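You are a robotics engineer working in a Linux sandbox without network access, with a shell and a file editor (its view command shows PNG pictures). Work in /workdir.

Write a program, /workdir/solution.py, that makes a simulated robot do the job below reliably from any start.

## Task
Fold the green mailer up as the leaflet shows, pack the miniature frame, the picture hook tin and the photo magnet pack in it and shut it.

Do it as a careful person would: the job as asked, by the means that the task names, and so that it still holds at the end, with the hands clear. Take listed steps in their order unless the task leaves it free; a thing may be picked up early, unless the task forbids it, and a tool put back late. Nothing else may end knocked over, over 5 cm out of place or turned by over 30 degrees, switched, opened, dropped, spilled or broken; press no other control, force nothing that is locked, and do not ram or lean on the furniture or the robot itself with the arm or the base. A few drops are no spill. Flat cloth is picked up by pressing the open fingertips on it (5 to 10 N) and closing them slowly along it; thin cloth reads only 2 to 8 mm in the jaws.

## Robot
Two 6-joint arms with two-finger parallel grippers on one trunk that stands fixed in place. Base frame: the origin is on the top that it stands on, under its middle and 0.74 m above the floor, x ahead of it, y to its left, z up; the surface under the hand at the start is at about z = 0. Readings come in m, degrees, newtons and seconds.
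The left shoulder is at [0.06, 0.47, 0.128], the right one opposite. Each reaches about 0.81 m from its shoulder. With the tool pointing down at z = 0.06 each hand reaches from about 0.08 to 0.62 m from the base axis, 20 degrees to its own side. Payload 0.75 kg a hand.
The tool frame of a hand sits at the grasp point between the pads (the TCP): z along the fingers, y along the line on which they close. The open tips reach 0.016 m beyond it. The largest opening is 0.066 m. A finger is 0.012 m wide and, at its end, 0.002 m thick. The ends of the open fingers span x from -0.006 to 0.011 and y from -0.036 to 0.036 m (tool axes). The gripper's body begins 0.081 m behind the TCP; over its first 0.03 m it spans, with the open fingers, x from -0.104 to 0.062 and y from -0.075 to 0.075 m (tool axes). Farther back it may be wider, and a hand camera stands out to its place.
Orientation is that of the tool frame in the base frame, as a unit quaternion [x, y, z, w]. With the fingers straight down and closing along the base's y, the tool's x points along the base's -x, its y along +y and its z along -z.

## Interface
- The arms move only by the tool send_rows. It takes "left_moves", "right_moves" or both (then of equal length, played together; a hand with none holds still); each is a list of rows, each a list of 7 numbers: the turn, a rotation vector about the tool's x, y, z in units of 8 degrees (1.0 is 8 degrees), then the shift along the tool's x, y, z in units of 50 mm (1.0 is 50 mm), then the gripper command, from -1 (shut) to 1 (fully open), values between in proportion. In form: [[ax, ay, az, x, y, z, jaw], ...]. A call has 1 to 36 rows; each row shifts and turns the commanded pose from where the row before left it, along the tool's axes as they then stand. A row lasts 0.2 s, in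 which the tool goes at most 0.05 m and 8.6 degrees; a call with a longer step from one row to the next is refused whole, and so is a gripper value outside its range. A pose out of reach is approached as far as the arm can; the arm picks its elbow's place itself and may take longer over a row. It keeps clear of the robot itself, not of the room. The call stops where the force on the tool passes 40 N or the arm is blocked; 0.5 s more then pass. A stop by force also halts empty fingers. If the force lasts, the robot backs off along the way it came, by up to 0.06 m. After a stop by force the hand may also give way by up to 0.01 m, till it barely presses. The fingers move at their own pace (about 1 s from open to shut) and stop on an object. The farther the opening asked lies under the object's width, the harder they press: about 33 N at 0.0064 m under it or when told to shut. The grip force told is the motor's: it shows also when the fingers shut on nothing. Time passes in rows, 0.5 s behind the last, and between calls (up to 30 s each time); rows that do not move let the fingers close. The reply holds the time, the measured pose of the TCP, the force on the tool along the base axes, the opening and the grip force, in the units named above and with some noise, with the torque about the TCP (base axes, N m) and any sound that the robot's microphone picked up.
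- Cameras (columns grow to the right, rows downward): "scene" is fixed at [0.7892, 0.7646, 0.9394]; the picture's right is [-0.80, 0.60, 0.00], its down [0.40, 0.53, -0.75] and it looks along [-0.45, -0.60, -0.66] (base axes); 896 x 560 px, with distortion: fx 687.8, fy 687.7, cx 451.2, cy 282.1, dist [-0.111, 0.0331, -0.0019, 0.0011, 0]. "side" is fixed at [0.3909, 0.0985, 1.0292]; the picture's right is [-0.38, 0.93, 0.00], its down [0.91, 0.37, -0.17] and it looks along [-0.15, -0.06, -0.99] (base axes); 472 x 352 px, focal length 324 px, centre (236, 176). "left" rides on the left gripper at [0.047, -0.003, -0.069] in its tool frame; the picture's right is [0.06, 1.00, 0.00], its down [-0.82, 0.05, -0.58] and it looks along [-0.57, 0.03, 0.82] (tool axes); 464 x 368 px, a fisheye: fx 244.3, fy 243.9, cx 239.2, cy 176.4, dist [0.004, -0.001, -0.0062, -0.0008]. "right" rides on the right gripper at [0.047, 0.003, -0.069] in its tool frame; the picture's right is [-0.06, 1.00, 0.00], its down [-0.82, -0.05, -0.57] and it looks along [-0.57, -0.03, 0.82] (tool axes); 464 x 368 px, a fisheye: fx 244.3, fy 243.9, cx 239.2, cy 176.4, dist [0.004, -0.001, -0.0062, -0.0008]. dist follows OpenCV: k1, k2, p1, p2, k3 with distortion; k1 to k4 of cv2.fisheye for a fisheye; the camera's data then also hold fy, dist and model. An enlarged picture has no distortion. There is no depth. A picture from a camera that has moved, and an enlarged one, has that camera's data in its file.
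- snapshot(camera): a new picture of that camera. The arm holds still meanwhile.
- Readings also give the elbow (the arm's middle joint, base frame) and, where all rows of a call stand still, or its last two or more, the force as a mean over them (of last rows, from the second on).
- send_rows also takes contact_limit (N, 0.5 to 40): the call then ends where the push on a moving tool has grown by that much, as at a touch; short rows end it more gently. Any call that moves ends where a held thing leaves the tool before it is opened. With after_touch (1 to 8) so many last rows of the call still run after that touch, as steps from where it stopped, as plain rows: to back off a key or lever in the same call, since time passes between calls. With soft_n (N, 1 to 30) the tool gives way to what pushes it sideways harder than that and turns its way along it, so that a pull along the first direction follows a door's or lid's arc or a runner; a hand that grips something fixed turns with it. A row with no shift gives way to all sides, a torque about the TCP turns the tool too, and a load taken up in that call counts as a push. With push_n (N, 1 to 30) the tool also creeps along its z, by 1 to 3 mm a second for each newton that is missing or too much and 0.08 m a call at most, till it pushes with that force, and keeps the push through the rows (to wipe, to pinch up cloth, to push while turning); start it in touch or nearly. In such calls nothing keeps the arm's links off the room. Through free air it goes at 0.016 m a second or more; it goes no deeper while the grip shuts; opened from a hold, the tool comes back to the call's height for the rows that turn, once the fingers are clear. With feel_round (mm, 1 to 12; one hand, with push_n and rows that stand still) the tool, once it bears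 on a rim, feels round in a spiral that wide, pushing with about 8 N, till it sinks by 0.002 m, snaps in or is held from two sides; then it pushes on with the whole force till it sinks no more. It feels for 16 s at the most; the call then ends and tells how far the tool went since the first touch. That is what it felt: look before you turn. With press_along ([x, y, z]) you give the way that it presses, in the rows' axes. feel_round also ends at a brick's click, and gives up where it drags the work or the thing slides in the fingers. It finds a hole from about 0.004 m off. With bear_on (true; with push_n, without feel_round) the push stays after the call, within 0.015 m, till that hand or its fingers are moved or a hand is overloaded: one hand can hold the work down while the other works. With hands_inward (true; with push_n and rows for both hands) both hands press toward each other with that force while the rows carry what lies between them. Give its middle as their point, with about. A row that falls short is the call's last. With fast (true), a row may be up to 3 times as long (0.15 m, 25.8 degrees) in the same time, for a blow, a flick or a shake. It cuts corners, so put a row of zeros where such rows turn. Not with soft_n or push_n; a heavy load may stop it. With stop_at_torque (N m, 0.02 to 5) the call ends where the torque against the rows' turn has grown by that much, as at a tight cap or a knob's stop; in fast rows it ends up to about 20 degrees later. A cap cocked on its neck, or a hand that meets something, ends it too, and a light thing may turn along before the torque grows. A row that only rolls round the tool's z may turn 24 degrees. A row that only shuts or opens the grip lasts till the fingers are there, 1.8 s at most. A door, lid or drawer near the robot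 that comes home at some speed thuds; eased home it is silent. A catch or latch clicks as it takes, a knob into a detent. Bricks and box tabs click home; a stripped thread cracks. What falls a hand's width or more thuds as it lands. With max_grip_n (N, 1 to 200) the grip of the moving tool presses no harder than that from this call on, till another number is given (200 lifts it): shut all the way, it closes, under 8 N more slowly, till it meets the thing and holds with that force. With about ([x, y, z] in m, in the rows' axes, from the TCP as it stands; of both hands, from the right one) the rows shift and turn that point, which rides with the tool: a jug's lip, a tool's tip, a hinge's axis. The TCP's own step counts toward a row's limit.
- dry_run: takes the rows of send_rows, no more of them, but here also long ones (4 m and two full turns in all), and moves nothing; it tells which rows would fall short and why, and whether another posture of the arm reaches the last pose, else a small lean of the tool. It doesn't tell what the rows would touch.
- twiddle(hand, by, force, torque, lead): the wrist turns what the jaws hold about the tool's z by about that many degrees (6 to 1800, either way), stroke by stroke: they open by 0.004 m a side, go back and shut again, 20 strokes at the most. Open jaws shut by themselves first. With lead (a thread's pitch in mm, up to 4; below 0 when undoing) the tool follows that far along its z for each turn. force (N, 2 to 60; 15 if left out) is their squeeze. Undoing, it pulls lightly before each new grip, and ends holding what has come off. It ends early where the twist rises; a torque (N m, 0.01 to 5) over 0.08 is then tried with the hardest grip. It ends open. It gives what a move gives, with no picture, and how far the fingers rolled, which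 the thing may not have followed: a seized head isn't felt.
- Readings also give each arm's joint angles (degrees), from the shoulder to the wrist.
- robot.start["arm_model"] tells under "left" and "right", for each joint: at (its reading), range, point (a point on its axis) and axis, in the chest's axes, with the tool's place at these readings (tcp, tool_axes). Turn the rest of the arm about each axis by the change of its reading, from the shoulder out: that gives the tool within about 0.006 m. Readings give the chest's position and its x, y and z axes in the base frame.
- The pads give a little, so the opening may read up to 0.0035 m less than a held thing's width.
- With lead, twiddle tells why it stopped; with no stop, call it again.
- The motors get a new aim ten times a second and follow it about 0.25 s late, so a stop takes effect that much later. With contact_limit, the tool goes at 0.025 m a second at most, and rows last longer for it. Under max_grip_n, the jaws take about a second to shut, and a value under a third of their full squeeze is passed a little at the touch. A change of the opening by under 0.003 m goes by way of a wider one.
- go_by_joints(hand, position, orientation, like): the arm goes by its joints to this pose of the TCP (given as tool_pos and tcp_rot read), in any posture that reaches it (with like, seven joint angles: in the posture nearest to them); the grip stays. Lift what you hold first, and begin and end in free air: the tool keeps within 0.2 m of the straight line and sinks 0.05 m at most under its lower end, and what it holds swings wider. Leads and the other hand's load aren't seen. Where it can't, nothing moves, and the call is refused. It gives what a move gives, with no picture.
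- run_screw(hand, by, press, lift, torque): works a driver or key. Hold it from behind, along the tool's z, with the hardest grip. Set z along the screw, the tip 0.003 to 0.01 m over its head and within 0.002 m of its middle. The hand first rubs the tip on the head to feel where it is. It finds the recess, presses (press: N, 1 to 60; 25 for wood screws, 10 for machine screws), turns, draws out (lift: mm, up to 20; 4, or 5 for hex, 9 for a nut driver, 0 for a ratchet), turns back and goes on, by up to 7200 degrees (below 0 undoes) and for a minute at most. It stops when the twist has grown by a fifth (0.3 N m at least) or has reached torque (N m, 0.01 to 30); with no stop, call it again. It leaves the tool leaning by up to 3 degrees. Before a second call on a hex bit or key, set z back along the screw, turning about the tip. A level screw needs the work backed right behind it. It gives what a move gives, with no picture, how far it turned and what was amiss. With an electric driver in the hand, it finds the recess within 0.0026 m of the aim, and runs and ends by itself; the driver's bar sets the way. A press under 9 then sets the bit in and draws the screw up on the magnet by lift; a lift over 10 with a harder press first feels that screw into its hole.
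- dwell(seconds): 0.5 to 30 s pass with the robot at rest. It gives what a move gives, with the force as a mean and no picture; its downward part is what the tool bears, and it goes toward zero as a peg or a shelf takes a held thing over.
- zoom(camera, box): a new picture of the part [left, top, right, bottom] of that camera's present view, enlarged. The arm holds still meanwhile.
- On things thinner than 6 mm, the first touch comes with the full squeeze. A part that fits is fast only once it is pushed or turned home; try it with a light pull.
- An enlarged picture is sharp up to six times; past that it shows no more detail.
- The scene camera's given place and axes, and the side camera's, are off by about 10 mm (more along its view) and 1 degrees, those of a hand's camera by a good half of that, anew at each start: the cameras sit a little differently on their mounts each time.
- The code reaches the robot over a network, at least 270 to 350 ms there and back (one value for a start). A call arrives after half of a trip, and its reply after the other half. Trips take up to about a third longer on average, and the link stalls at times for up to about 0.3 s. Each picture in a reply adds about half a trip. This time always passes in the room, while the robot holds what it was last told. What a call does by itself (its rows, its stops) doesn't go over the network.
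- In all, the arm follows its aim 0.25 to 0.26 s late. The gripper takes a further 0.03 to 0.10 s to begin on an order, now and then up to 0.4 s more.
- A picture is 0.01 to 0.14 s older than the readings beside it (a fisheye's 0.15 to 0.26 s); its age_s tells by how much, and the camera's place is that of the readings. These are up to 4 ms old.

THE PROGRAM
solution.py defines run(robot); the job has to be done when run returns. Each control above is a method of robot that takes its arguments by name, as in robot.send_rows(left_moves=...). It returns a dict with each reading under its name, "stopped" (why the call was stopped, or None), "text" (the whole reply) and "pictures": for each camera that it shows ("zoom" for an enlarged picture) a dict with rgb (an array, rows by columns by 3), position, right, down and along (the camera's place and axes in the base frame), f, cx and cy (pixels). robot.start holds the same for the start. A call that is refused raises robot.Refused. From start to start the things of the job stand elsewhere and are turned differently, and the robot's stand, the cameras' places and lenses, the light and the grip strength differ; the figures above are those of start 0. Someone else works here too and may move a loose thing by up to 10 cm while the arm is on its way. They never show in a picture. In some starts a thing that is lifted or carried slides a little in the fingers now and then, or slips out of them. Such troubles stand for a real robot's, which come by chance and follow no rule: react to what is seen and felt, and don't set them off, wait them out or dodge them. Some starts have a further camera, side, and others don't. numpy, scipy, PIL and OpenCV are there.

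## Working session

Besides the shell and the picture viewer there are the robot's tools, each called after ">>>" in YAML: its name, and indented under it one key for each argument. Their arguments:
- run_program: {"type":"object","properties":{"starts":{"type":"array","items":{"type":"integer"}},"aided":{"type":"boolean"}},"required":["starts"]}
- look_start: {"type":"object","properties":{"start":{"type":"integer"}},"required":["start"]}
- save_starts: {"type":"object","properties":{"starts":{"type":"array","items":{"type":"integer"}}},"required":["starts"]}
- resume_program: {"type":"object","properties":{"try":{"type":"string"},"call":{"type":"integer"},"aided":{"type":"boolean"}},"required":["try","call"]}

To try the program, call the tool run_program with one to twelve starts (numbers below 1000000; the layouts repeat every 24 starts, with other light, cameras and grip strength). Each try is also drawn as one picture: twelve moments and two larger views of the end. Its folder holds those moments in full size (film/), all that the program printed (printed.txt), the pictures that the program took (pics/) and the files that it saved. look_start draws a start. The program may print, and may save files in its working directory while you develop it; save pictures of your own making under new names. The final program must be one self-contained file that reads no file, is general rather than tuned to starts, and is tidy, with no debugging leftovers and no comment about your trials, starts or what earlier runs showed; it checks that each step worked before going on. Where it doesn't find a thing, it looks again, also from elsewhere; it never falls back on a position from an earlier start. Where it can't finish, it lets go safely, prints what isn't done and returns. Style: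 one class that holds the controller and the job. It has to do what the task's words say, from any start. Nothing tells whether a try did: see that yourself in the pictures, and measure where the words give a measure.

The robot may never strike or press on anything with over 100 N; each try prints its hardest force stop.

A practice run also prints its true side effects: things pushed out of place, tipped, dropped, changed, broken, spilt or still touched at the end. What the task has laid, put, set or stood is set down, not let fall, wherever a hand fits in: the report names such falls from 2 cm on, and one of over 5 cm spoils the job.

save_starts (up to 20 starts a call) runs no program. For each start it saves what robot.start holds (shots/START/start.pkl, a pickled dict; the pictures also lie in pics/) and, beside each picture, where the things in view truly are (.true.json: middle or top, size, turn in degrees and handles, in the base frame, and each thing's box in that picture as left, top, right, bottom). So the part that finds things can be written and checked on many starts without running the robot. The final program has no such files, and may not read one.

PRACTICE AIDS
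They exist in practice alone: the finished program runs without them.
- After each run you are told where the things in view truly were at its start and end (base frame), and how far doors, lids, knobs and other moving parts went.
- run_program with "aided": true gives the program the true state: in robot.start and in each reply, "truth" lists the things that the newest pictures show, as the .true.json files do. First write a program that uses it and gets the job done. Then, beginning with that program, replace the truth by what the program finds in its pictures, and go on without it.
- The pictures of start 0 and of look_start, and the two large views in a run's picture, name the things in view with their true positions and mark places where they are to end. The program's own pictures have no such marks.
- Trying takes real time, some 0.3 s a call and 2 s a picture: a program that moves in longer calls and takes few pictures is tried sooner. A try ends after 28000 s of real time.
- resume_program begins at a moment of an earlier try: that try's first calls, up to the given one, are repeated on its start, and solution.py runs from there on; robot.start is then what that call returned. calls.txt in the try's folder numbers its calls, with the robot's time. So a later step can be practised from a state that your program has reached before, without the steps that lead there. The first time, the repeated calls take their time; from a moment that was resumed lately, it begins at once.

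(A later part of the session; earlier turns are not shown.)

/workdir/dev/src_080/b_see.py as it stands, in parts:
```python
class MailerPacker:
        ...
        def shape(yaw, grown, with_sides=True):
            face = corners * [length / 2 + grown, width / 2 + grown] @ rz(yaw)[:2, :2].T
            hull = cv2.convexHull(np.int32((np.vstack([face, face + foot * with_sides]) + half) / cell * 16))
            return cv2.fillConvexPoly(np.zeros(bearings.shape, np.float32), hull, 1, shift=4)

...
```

```bash
cd /workdir; cp solution.py dev/final_081.py; ls runs/081_start1031/ runs/081_start1031/pics | head -50; python3 - <<'EOF'
import glob,cv2,numpy as np
f=sorted(glob.glob('/workdir/runs/081_start1031/pics/*.png'))[:30]
ims=[]
for x in f[:28]:
    i=cv2.resize(cv2.imread(x),(280,200)); cv2.putText(i,x.split('/')[-1],(3,14),0,.45,(0,0,255)); ims.append(i)
while len(ims)%7: ims.append(ims[0]*0)
cv2.imwrite('/tmp/m.jpg',np.vstack([np.hstack(ims[i:i+7]) for i in range(0,len(ims),7)]))
EOF
head -c 1500 runs/081_start1031/calls.txt
```

```text
runs/081_start1031/:
calls.txt
film
film.png
pics
printed.txt
solution.py

runs/081_start1031/pics:
000_left.json
000_left.png
000_right.json
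000_right.png
000_scene.json
000_scene.png
000_side.json
000_side.png
003_scene.json
003_scene.png
004_zoom.json
004_zoom.png
008_left.json
008_left.png
012_left.json
012_left.png
016_left.json
016_left.png
020_left.json
020_left.png
024_left.json
024_left.png
028_left.json
028_left.png
032_left.json
032_left.png
036_left.json
036_left.png
042_left.json
042_left.png
048_right.json
048_right.png
053_right.json
053_right.png
057_right.json
057_right.png
061_right.json
061_right.png
065_right.json
065_right.png
069_right.json
1 1.2 s dwell
2 2.9 s send_rows
3 3.4 s snapshot
4 4.2 s zoom
5 7.8 s send_rows
6 9.2 s dwell
7 9.6 s snapshot
8 14.4 s send_rows
9 15.8 s dwell
10 16.1 s snapshot
11 20.3 s send_rows
12 21.7 s dwell
13 22.1 s snapshot
14 26.4 s send_rows
15 27.7 s dwell
16 28.1 s snapshot
17 34.2 s send_rows
18 35.7 s dwell
19 36.1 s snapshot
20 41.6 s send_rows
21 43.0 s dwell
22 43.3 s snapshot
23 47.5 s send_rows
24 48.9 s dwell
25 49.4 s snapshot
26 52.2 s send_rows
27 53.5 s dwell
28 53.9 s snapshot
29 62.5 s send_rows
30 66.4 s send_rows
31 67.8 s dwell
32 68.3 s snapshot
33 70.3 s send_rows
34 77.4 s send_rows
35 80.7 s send_rows
36 82.1 s dwell
37 82.5 s snapshot
38 87.5 s send_rows
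39 89.0 s dwell
40 89.4 s snapshot
41 93.8 s send_rows
42 95.2 s dwell
43 95.5 s snapshot
44 100.0 s send_rows
45 101.3 s dwell
46 101.8 s snapshot
47 108.0 s send_rows
48 109.3 s dwell
49 109.8 s snapshot
50 114.7 s send_rows
51 116.1 s dwell
52 116.4 s snapshot
53 120.2 s send_rows
54 121.6 s dwell
55 122.0 s snapshot
56 124.9 s send_rows
57 126.3 s dwell
58 126.7 s snapshot
59 135.4 s send_rows
60 138.9 s send_rows
61 140.3 s dwell
62 140.7 s snapshot
63 142.9 s send_rows
64 150.1 s send_rows
65 150.5 s zoom
66 152.3 s send_rows
67 153.8 s send_rows
68 154.9 s send_rows
69 155.9 s send_rows
70 157.1 s send_rows
71 158.2 s send_rows
72 158.6 s snapshot
73 159.6 s zoom
74 163.1 s send_rows
75 164.5 s dwell
76 164.8 s snapshot
77 169.6 s send_rows
78 171.0 s dwell
79 171.3 s snapshot
80 175.6 s send_rows
```

View /tmp/m.jpg

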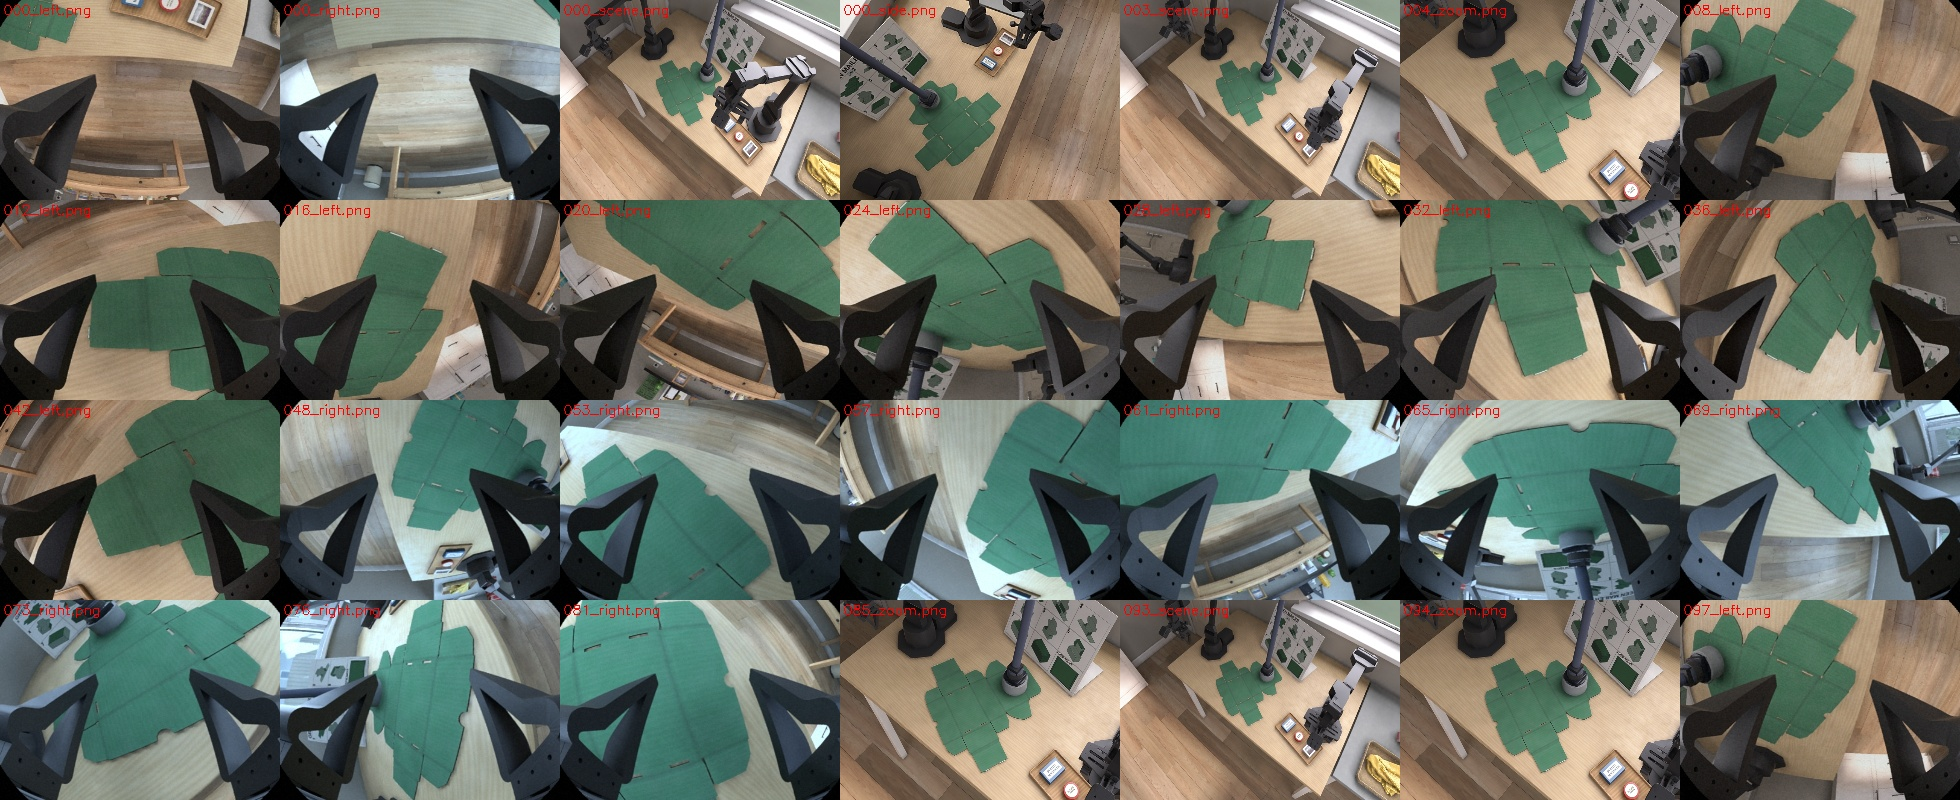

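```bash
cd /workdir; cat > /tmp/t.py <<'EOF'
import glob,cv2,numpy as np,os
from multiprocessing import Pool
def table_tint(rgb):
    red,green,blue=cv2.split(cv2.GaussianBlur(np.float32(rgb),(0,0),1))
    card=np.uint8((green-red>0.2*(green+red+20))&(green>blue))
    card=cv2.erode(card,np.ones((5,5)))
    if card.sum()<500: return None
    beside=(cv2.dilate(card,np.ones((29,29)))>cv2.dilate(card,np.ones((13,13))))&(red>1.5*np.median(red[card>0]))&(green>np.median(green[card>0]))&(rgb.max(2)<250)
    if beside.sum()<200: return None
    c=card>0
    return [np.median(red[beside]/green[beside]),np.median(blue[beside]/green[beside]),np.median(red[c]/green[c]),np.median(blue[c]/green[c])]
def f(d):
    o=os.path.basename(d)
    for cam in('zoom','left','right'):
        T=[table_tint(cv2.imread(x)[...,::-1]) for x in sorted(glob.glob(d+f'/pics/0[0-8]*_{cam}.png')) if not '/000_' in x][:9]
        n=len(T); T=np.array([t for t in T if t])
        o+=f' | {cam[0]} {len(T)}/{n} '+(' '.join(f'{v:.2f}' for v in np.median(T,0))+f' sd {T[:,0].std():.2f}' if len(T) else '')
    return o
print('\n'.join(Pool(6).map(f,sorted(glob.glob('runs/079_*')+glob.glob('runs/08[01]_*')))))
EOF
python3 /tmp/t.py; python3 - <<'EOF'
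import glob,cv2,numpy as np
ims=[]
for s in (1025,1026,1028):
    f=sorted(glob.glob(f'/workdir/runs/081_start{s}/pics/*_right.png'))[-1]; ims.append(cv2.resize(cv2.imread(f),(600,476)))
r=[]
for s in (1025,1026,1017):
    f=sorted(glob.glob(f'/workdir/runs/081_start{s}/film/*'))[-1]; print(f); r.append(cv2.resize(cv2.imread(f),(600,400)))
cv2.imwrite('/tmp/m.jpg',np.vstack([np.hstack(ims),np.hstack(r)]))
EOF
```

```text
079_start26 | z 3/3 1.00 0.95 0.60 0.69 sd 0.00 | l 1/9 0.67 0.77 0.62 0.72 sd 0.00 | r 5/9 0.66 0.76 0.63 0.73 sd 0.13
079_start27 | z 0/3  | l 3/9 1.13 0.80 0.63 0.78 sd 0.02 | r 3/9 0.90 0.82 0.63 0.77 sd 0.14
079_start29 | z 3/3 1.02 0.98 0.63 0.77 sd 0.00 | l 0/9  | r 0/9 
079_start31 | z 3/3 1.11 0.78 0.64 0.76 sd 0.00 | l 0/9  | r 9/9 1.08 0.83 0.63 0.77 sd 0.03
079_start33 | z 3/3 1.09 0.84 0.61 0.81 sd 0.00 | l 9/9 1.12 0.85 0.63 0.83 sd 0.05 | r 7/9 1.10 0.83 0.63 0.79 sd 0.01
079_start38 | z 0/3  | l 9/9 1.11 0.79 0.62 0.76 sd 0.02 | r 4/9 1.13 0.80 0.62 0.74 sd 0.02
079_start41 | z 0/4  | l 0/9  | r 0/9 
079_start42 | z 0/3  | l 0/9  | r 0/9 
079_start43 | z 3/3 1.13 0.83 0.63 0.80 sd 0.00 | l 9/9 1.08 0.85 0.62 0.85 sd 0.01 | r 3/9 1.09 0.90 0.63 0.80 sd 0.03
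079_start45 | z 2/2 1.10 0.79 0.62 0.75 sd 0.00 | l 9/9 1.05 0.85 0.61 0.80 sd 0.03 | r 8/9 1.14 0.80 0.63 0.76 sd 0.05
079_start46 | z 3/3 1.10 0.83 0.62 0.82 sd 0.00 | l 4/9 1.10 0.79 0.63 0.76 sd 0.03 | r 9/9 1.08 0.83 0.62 0.79 sd 0.02
079_start47 | z 3/3 1.12 0.82 0.63 0.79 sd 0.00 | l 9/9 1.12 0.83 0.63 0.80 sd 0.01 | r 9/9 1.10 0.83 0.63 0.78 sd 0.01
080_start24 | z 4/4 1.11 0.84 0.63 0.76 sd 0.01 | l 7/9 1.12 0.81 0.63 0.78 sd 0.01 | r 1/9 1.11 0.84 0.63 0.76 sd 0.00
080_start25 | z 0/3  | l 4/9 1.01 0.89 0.63 0.77 sd 0.05 | r 0/9 
080_start28 | z 3/3 1.16 0.77 0.64 0.75 sd 0.00 | l 0/9  | r 0/9 
080_start30 | z 3/3 1.14 0.83 0.63 0.81 sd 0.00 | l 9/9 1.10 0.85 0.62 0.83 sd 0.01 | r 9/9 1.06 0.93 0.62 0.87 sd 0.02
080_start32 | z 0/3  | l 0/9  | r 0/9 
080_start34 | z 0/3  | l 0/9  | r 0/9 
080_start35 | z 3/4 1.12 0.84 0.63 0.77 sd 0.00 | l 9/9 1.09 0.81 0.63 0.79 sd 0.03 | r 9/9 1.06 0.85 0.63 0.79 sd 0.02
080_start36 | z 3/3 1.09 0.80 0.62 0.76 sd 0.00 | l 0/9  | r 8/9 1.05 0.78 0.62 0.75 sd 0.13
080_start37 | z 0/4  | l 0/9  | r 0/9 
080_start39 | z 3/3 1.14 0.85 0.63 0.81 sd 0.00 | l 9/9 1.12 0.86 0.62 0.82 sd 0.01 | r 9/9 1.09 0.86 0.63 0.80 sd 0.01
080_start40 | z 3/3 1.12 0.80 0.63 0.78 sd 0.00 | l 1/9 1.05 0.83 0.64 0.79 sd 0.00 | r 3/9 1.03 0.84 0.64 0.79 sd 0.03
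080_start45 | z 2/2 1.10 0.79 0.62 0.75 sd 0.00 | l 9/9 1.06 0.85 0.61 0.80 sd 0.03 | r 7/9 1.14 0.80 0.63 0.76 sd 0.05
081_start1010 | z 3/3 1.13 0.76 0.63 0.74 sd 0.00 | l 7/9 1.12 0.78 0.63 0.75 sd 0.01 | r 4/9 1.11 0.82 0.63 0.78 sd 0.02
081_start1011 | z 3/3 1.11 0.86 0.63 0.81 sd 0.00 | l 6/9 1.13 0.85 0.63 0.80 sd 0.03 | r 9/9 1.09 0.86 0.63 0.81 sd 0.03
081_start1013 | z 4/4 1.00 0.89 0.61 0.82 sd 0.00 | l 9/9 1.06 0.87 0.62 0.84 sd 0.03 | r 9/9 0.68 0.83 0.63 0.81 sd 0.09
081_start1015 | z 4/4 1.14 0.81 0.63 0.78 sd 0.00 | l 9/9 1.11 0.82 0.63 0.78 sd 0.02 | r 9/9 1.08 0.84 0.62 0.78 sd 0.02
081_start1017 | z 0/3  | l 0/9  | r 0/9 
081_start1022 | z 4/4 0.67 0.77 0.61 0.69 sd 0.00 | l 9/9 1.06 0.82 0.63 0.78 sd 0.05 | r 8/9 0.67 0.79 0.63 0.75 sd 0.16
081_start1025 | z 4/4 1.07 0.86 0.63 0.75 sd 0.01 | l 0/9  | r 0/9 
081_start1026 | z 0/3  | l 8/9 1.10 0.82 0.63 0.79 sd 0.02 | r 0/9 
081_start1028 | z 3/3 1.14 0.81 0.62 0.79 sd 0.00 | l 9/9 1.10 0.83 0.63 0.82 sd 0.02 | r 1/9 1.12 0.86 0.63 0.84 sd 0.00
081_start1029 | z 0/2  | l 0/9  | r 7/9 1.12 0.78 0.63 0.74 sd 0.05
081_start1030 | z 0/3  | l 5/9 1.09 0.84 0.63 0.79 sd 0.02 | r 7/9 1.10 0.85 0.63 0.80 sd 0.04
081_start1031 | z 2/2 1.15 0.83 0.63 0.79 sd 0.00 | l 4/9 1.11 0.83 0.62 0.77 sd 0.02 | r 9/9 0.94 0.95 0.53 0.91 sd 0.01
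/workdir/runs/081_start1025/film/11_950s.png
/workdir/runs/081_start1026/film/11_992s.png
/workdir/runs/081_start1017/film/11_1295s.png
```

View /tmp/m.jpg

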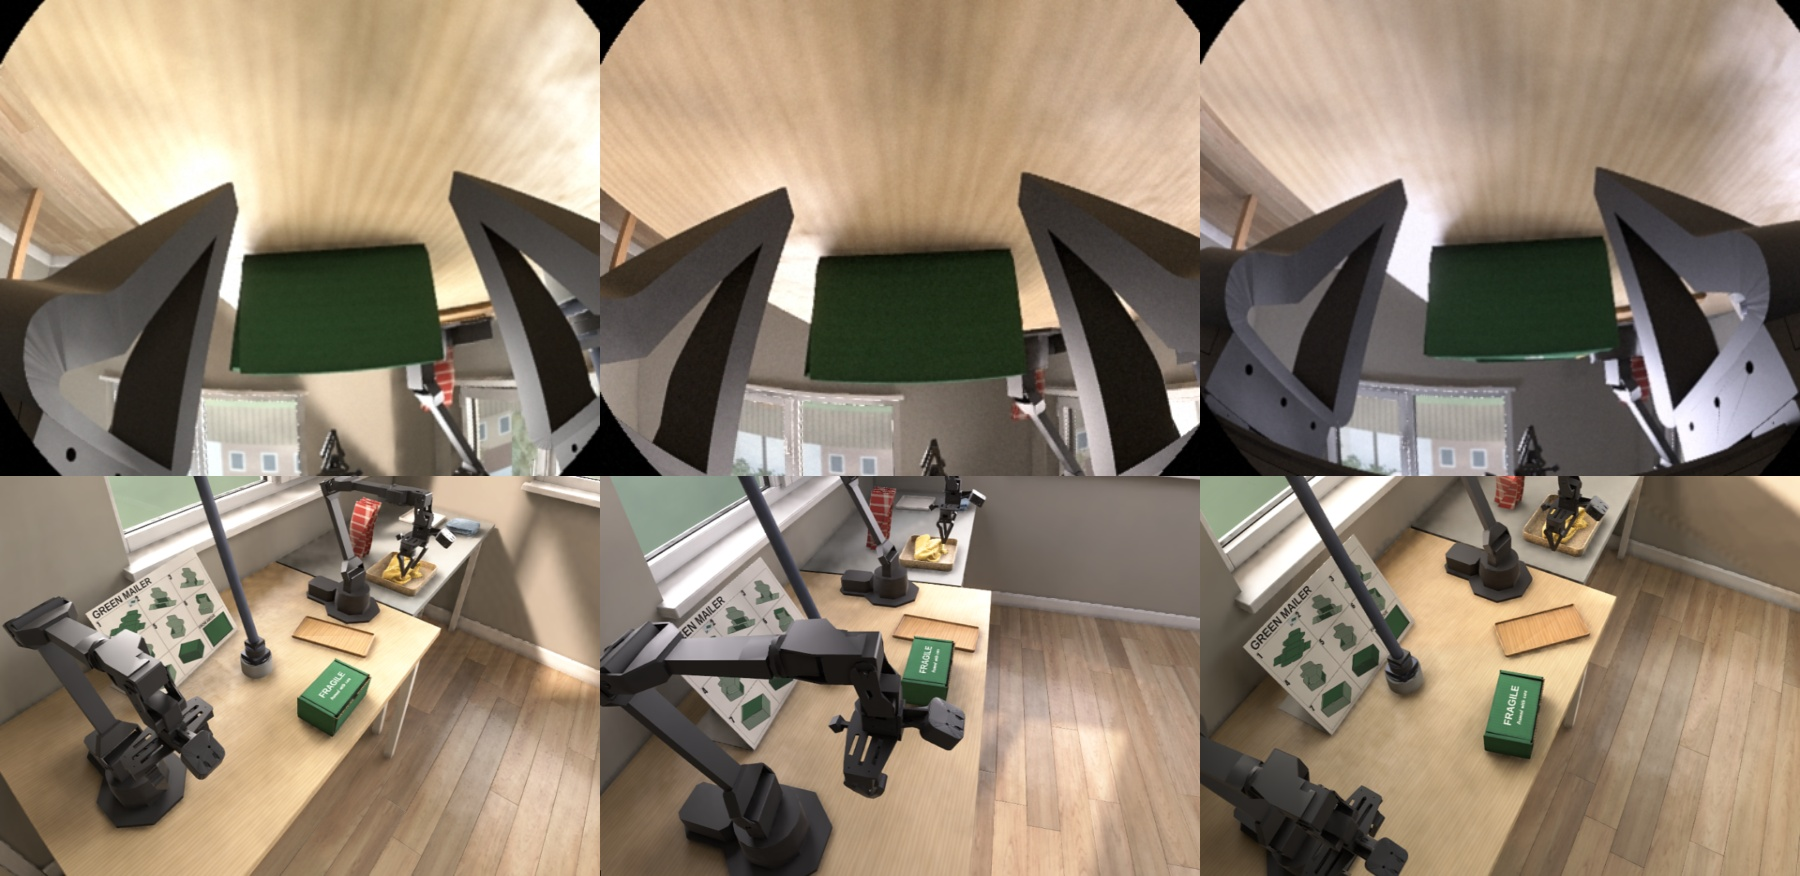

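```bash
cd /workdir; sed -i 's/(green-red>0.2\*(green+red+20))&(green>blue)/(green-red>0.12*(green+red+20))\&(green>0.9*blue)/' /tmp/t.py; python3 /tmp/t.py | sed -E 's/^0[0-9]+_start//' | awk '{print $1,"|",$4,$5,$6,$10,"|",$13,$14,$15,$19,"|",$22,$23,$24,$28}'; python3 - <<'EOF'
import glob,cv2,numpy as np
f=sorted(glob.glob('/workdir/runs/081_start1017/pics/*_zoom.png'))[-35:]
ims=[]
for x in f:
    i=cv2.imread(x); h,w=i.shape[:2]; i=cv2.resize(i[h//6:-h//6,w//5:-w//5],(280,220)); cv2.putText(i,x.split('/')[-1][:4],(3,16),0,.6,(0,0,255),2); ims.append(i)
cv2.imwrite('/tmp/m.jpg',np.vstack([np.hstack(ims[i:i+7]) for i in range(0,len(ims),7)]))
EOF
for s in 24 25 28 30 32 34 35 36 37 39 40 45; do grep -E " shut:18(1[5-9]|2[0-2])" runs/080_start$s/log.txt | tail -4 | head -2 | sed -E 's/shut://' | cut -c1-100 | tr '\n' ' '; echo; done
```

```text
26 | 3/3 1.03 0.94 0.03 | 9/9 1.03 0.82 0.01 | 9/9 0.99 0.90 0.01
27 | 3/3 1.15 0.81 0.00 | 9/9 1.16 0.80 0.01 | 9/9 1.14 0.82 0.01
29 | 3/3 1.13 0.81 0.00 | 9/9 1.15 0.80 0.04 | 8/9 1.18 0.80 0.05
31 | 3/3 1.14 0.79 0.00 | 8/9 1.18 0.79 0.03 | 9/9 1.11 0.84 0.04
33 | 3/3 1.08 0.85 0.00 | 9/9 1.13 0.86 0.02 | 9/9 1.14 0.83 0.03
38 | 3/3 1.17 0.76 0.00 | 9/9 1.12 0.80 0.01 | 9/9 1.15 0.81 0.01
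41 | 4/4 1.19 0.77 0.00 | 9/9 1.18 0.78 0.02 | 9/9 1.19 0.76 0.03
42 | 3/3 1.18 0.77 0.00 | 9/9 1.13 0.80 0.04 | 9/9 1.02 0.86 0.04
43 | 3/3 1.11 0.91 0.00 | 9/9 1.08 0.86 0.02 | 9/9 1.14 0.84 0.03
45 | 2/2 1.10 0.80 0.00 | 9/9 1.06 0.83 0.03 | 9/9 1.15 0.81 0.03
46 | 3/3 1.10 0.84 0.00 | 9/9 1.16 0.78 0.02 | 9/9 1.09 0.84 0.02
47 | 3/3 1.12 0.83 0.00 | 9/9 1.12 0.83 0.01 | 9/9 1.12 0.83 0.01
24 | 4/4 1.11 0.84 0.01 | 9/9 1.13 0.81 0.03 | 9/9 1.11 0.84 0.02
25 | 3/3 1.10 0.80 0.00 | 9/9 1.01 0.84 0.03 | 8/9 1.05 0.86 0.07
28 | 3/3 1.16 0.77 0.00 | 9/9 1.17 0.78 0.02 | 9/9 1.23 0.79 0.05
30 | 3/3 1.14 0.84 0.00 | 9/9 1.10 0.85 0.02 | 9/9 1.08 0.91 0.03
32 | 3/3 1.22 0.77 0.00 | 9/9 1.18 0.77 0.01 | 9/9 1.18 0.76 0.01
34 | 3/3 1.14 0.81 0.02 | 9/9 1.18 0.80 0.02 | 9/9 1.18 0.81 0.02
35 | 4/4 1.10 0.90 0.01 | 9/9 1.09 0.82 0.03 | 9/9 1.11 0.84 0.02
36 | 3/3 1.11 0.80 0.00 | 9/9 1.19 0.76 0.02 | 9/9 1.13 0.80 0.01
37 | 4/4 1.13 0.84 0.01 | 9/9 1.17 0.77 0.02 | 9/9 1.15 0.80 0.02
39 | 3/3 1.15 0.85 0.00 | 9/9 1.13 0.85 0.01 | 9/9 1.13 0.86 0.01
40 | 3/3 1.13 0.80 0.00 | 9/9 1.10 0.83 0.02 | 9/9 1.11 0.82 0.04
45 | 2/2 1.10 0.80 0.00 | 9/9 1.06 0.84 0.03 | 9/9 1.15 0.81 0.03
1010 | 3/3 1.13 0.77 0.00 | 9/9 1.13 0.79 0.02 | 9/9 1.11 0.84 0.03
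1011 | 3/3 1.11 0.87 0.00 | 9/9 1.14 0.84 0.01 | 9/9 1.13 0.86 0.01
1013 | 4/4 1.07 0.92 0.00 | 9/9 1.05 0.87 0.04 | 9/9 1.12 0.85 0.03
1015 | 4/4 1.14 0.82 0.00 | 9/9 1.12 0.82 0.02 | 9/9 1.09 0.85 0.02
1017 | 3/3 1.15 0.80 0.00 | 9/9 1.17 0.76 0.02 | 9/9 1.19 0.76 0.03
1022 | 4/4 1.11 0.80 0.00 | 9/9 1.07 0.83 0.05 | 9/9 1.10 0.83 0.05
1025 | 4/4 1.03 0.93 0.03 | 9/9 1.13 0.79 0.02 | 8/9 1.11 0.80 0.03
1026 | 3/3 1.18 0.82 0.00 | 9/9 1.14 0.82 0.01 | 9/9 1.19 0.80 0.05
1028 | 3/3 1.14 0.82 0.00 | 9/9 1.10 0.83 0.01 | 9/9 1.13 0.89 0.03
1029 | 2/2 1.08 0.88 0.00 | 9/9 1.17 0.78 0.04 | 9/9 1.11 0.79 0.04
1030 | 3/3 1.16 0.83 0.00 | 9/9 1.15 0.84 0.01 | 9/9 1.14 0.85 0.02
1031 | 2/2 1.15 0.83 0.00 | 9/9 1.15 0.81 0.01 | 9/9 0.94 0.95 0.01
 m540 1819 R[29,-13,87] e[-1,2,3] F[7,11,2] w57.4 lid=72 tuck=103 box[274,17,0]  m541 1820 R[36,-13,76] e[-5,2,4] F[1,2,18] w66.1 lid=91 tuck=88 box[275,17,0] 
 m524 1819 R[21,-13,94] e[0,0,0] F[-5,-7,1] w57.3 tuck=112 box[260,23,2]  m525 1819 R[26,-13,85] e[-5,2,0] F[3,3,3] w56.4 F=87 lid=77 tuck=99 box[261,23,2] 
 m530 1819 R[27,-16,91] e[0,0,0] F[-6,-9,1] w57.8 tuck=105 box[273,12,0]  m531 1819 R[28,-13,85] e[-3,2,0] F[1,1,2] w58.9 F=86 lid=76 tuck=99 box[274,13,0] 
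 m534 1819 R[33,-15,94] e[3,0,9] F[8,11,2] w53.7 lid=71 tuck=102 box[279,15,2]  m535 1820 R[43,-16,77] e[2,-1,6] F[1,1,12] w66.0 lid=91 tuck=88 box[281,16,3] 
 m528 1819 R[34,-10,92] e[3,5,8] F[8,10,1] w53.9 lid=71 tuck=104 box[285,16,3]  m529 1820 R[42,-11,77] e[1,4,6] F[-5,-5,10] w66.0 lid=91 tuck=88 box[286,17,3] 
 m548 1819 R[16,-12,93] e[0,0,0] F[-8,-7,1] w57.1 tuck=119 box[277,20,2]  m549 1819 R[25,-11,84] e[-6,4,0] F[6,8,2] w55.4 lid=76 tuck=109 box[279,21,2] 
 m613 1819 R[30,-13,95] e[0,0,0] F[-2,-3,0] w53.5 lid=68 tuck=105 box[277,23,0]  m614 1819 R[30,-15,86] e[-1,0,1] F[-1,-2,10] w53.5 lid=76 tuck=101 box[276,22,0] 
 m569 1819 R[22,-13,98] e[0,0,0] F[-5,-6,-1] w56.6 tuck=106 box[271,14,-1]  m570 1819 R[27,-12,86] e[-4,3,1] F[7,10,4] w54.6 F=87 lid=76 tuck=100 
 m543 1819 R[16,-14,91] e[0,0,0] F[-7,-7,0] w57.7 tuck=120 box[278,13,-1]  m544 1819 R[24,-11,84] e[-7,4,0] F[4,6,3] w52.8 lid=76 tuck=114 box[280,15,0] 
 m548 1819 R[30,-12,94] e[0,3,10] F[7,9,2] w54.6 lid=70 tuck=103 box[266,15,2]  m549 1820 R[40,-14,78] e[0,1,6] F[0,2,10] w65.7 lid=91 tuck=88 box[268,16,2] 
 m526 1819 R[30,-13,93] e[0,2,9] F[5,9,3] w54.0 lid=69 tuck=104 box[278,15,1]  m527 1820 R[40,-13,77] e[-1,2,6] F[0,2,13] w65.9 lid=91 tuck=88 box[281,17,1] 
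 m613 1819 R[33,-12,93] e[3,3,9] F[9,11,2] w53.8 lid=71 tuck=103 box[281,17,4]  m614 1820 R[43,-14,77] e[3,1,6] F[2,2,13] w66.1 lid=91 tuck=88 box[283,18,5] 
```

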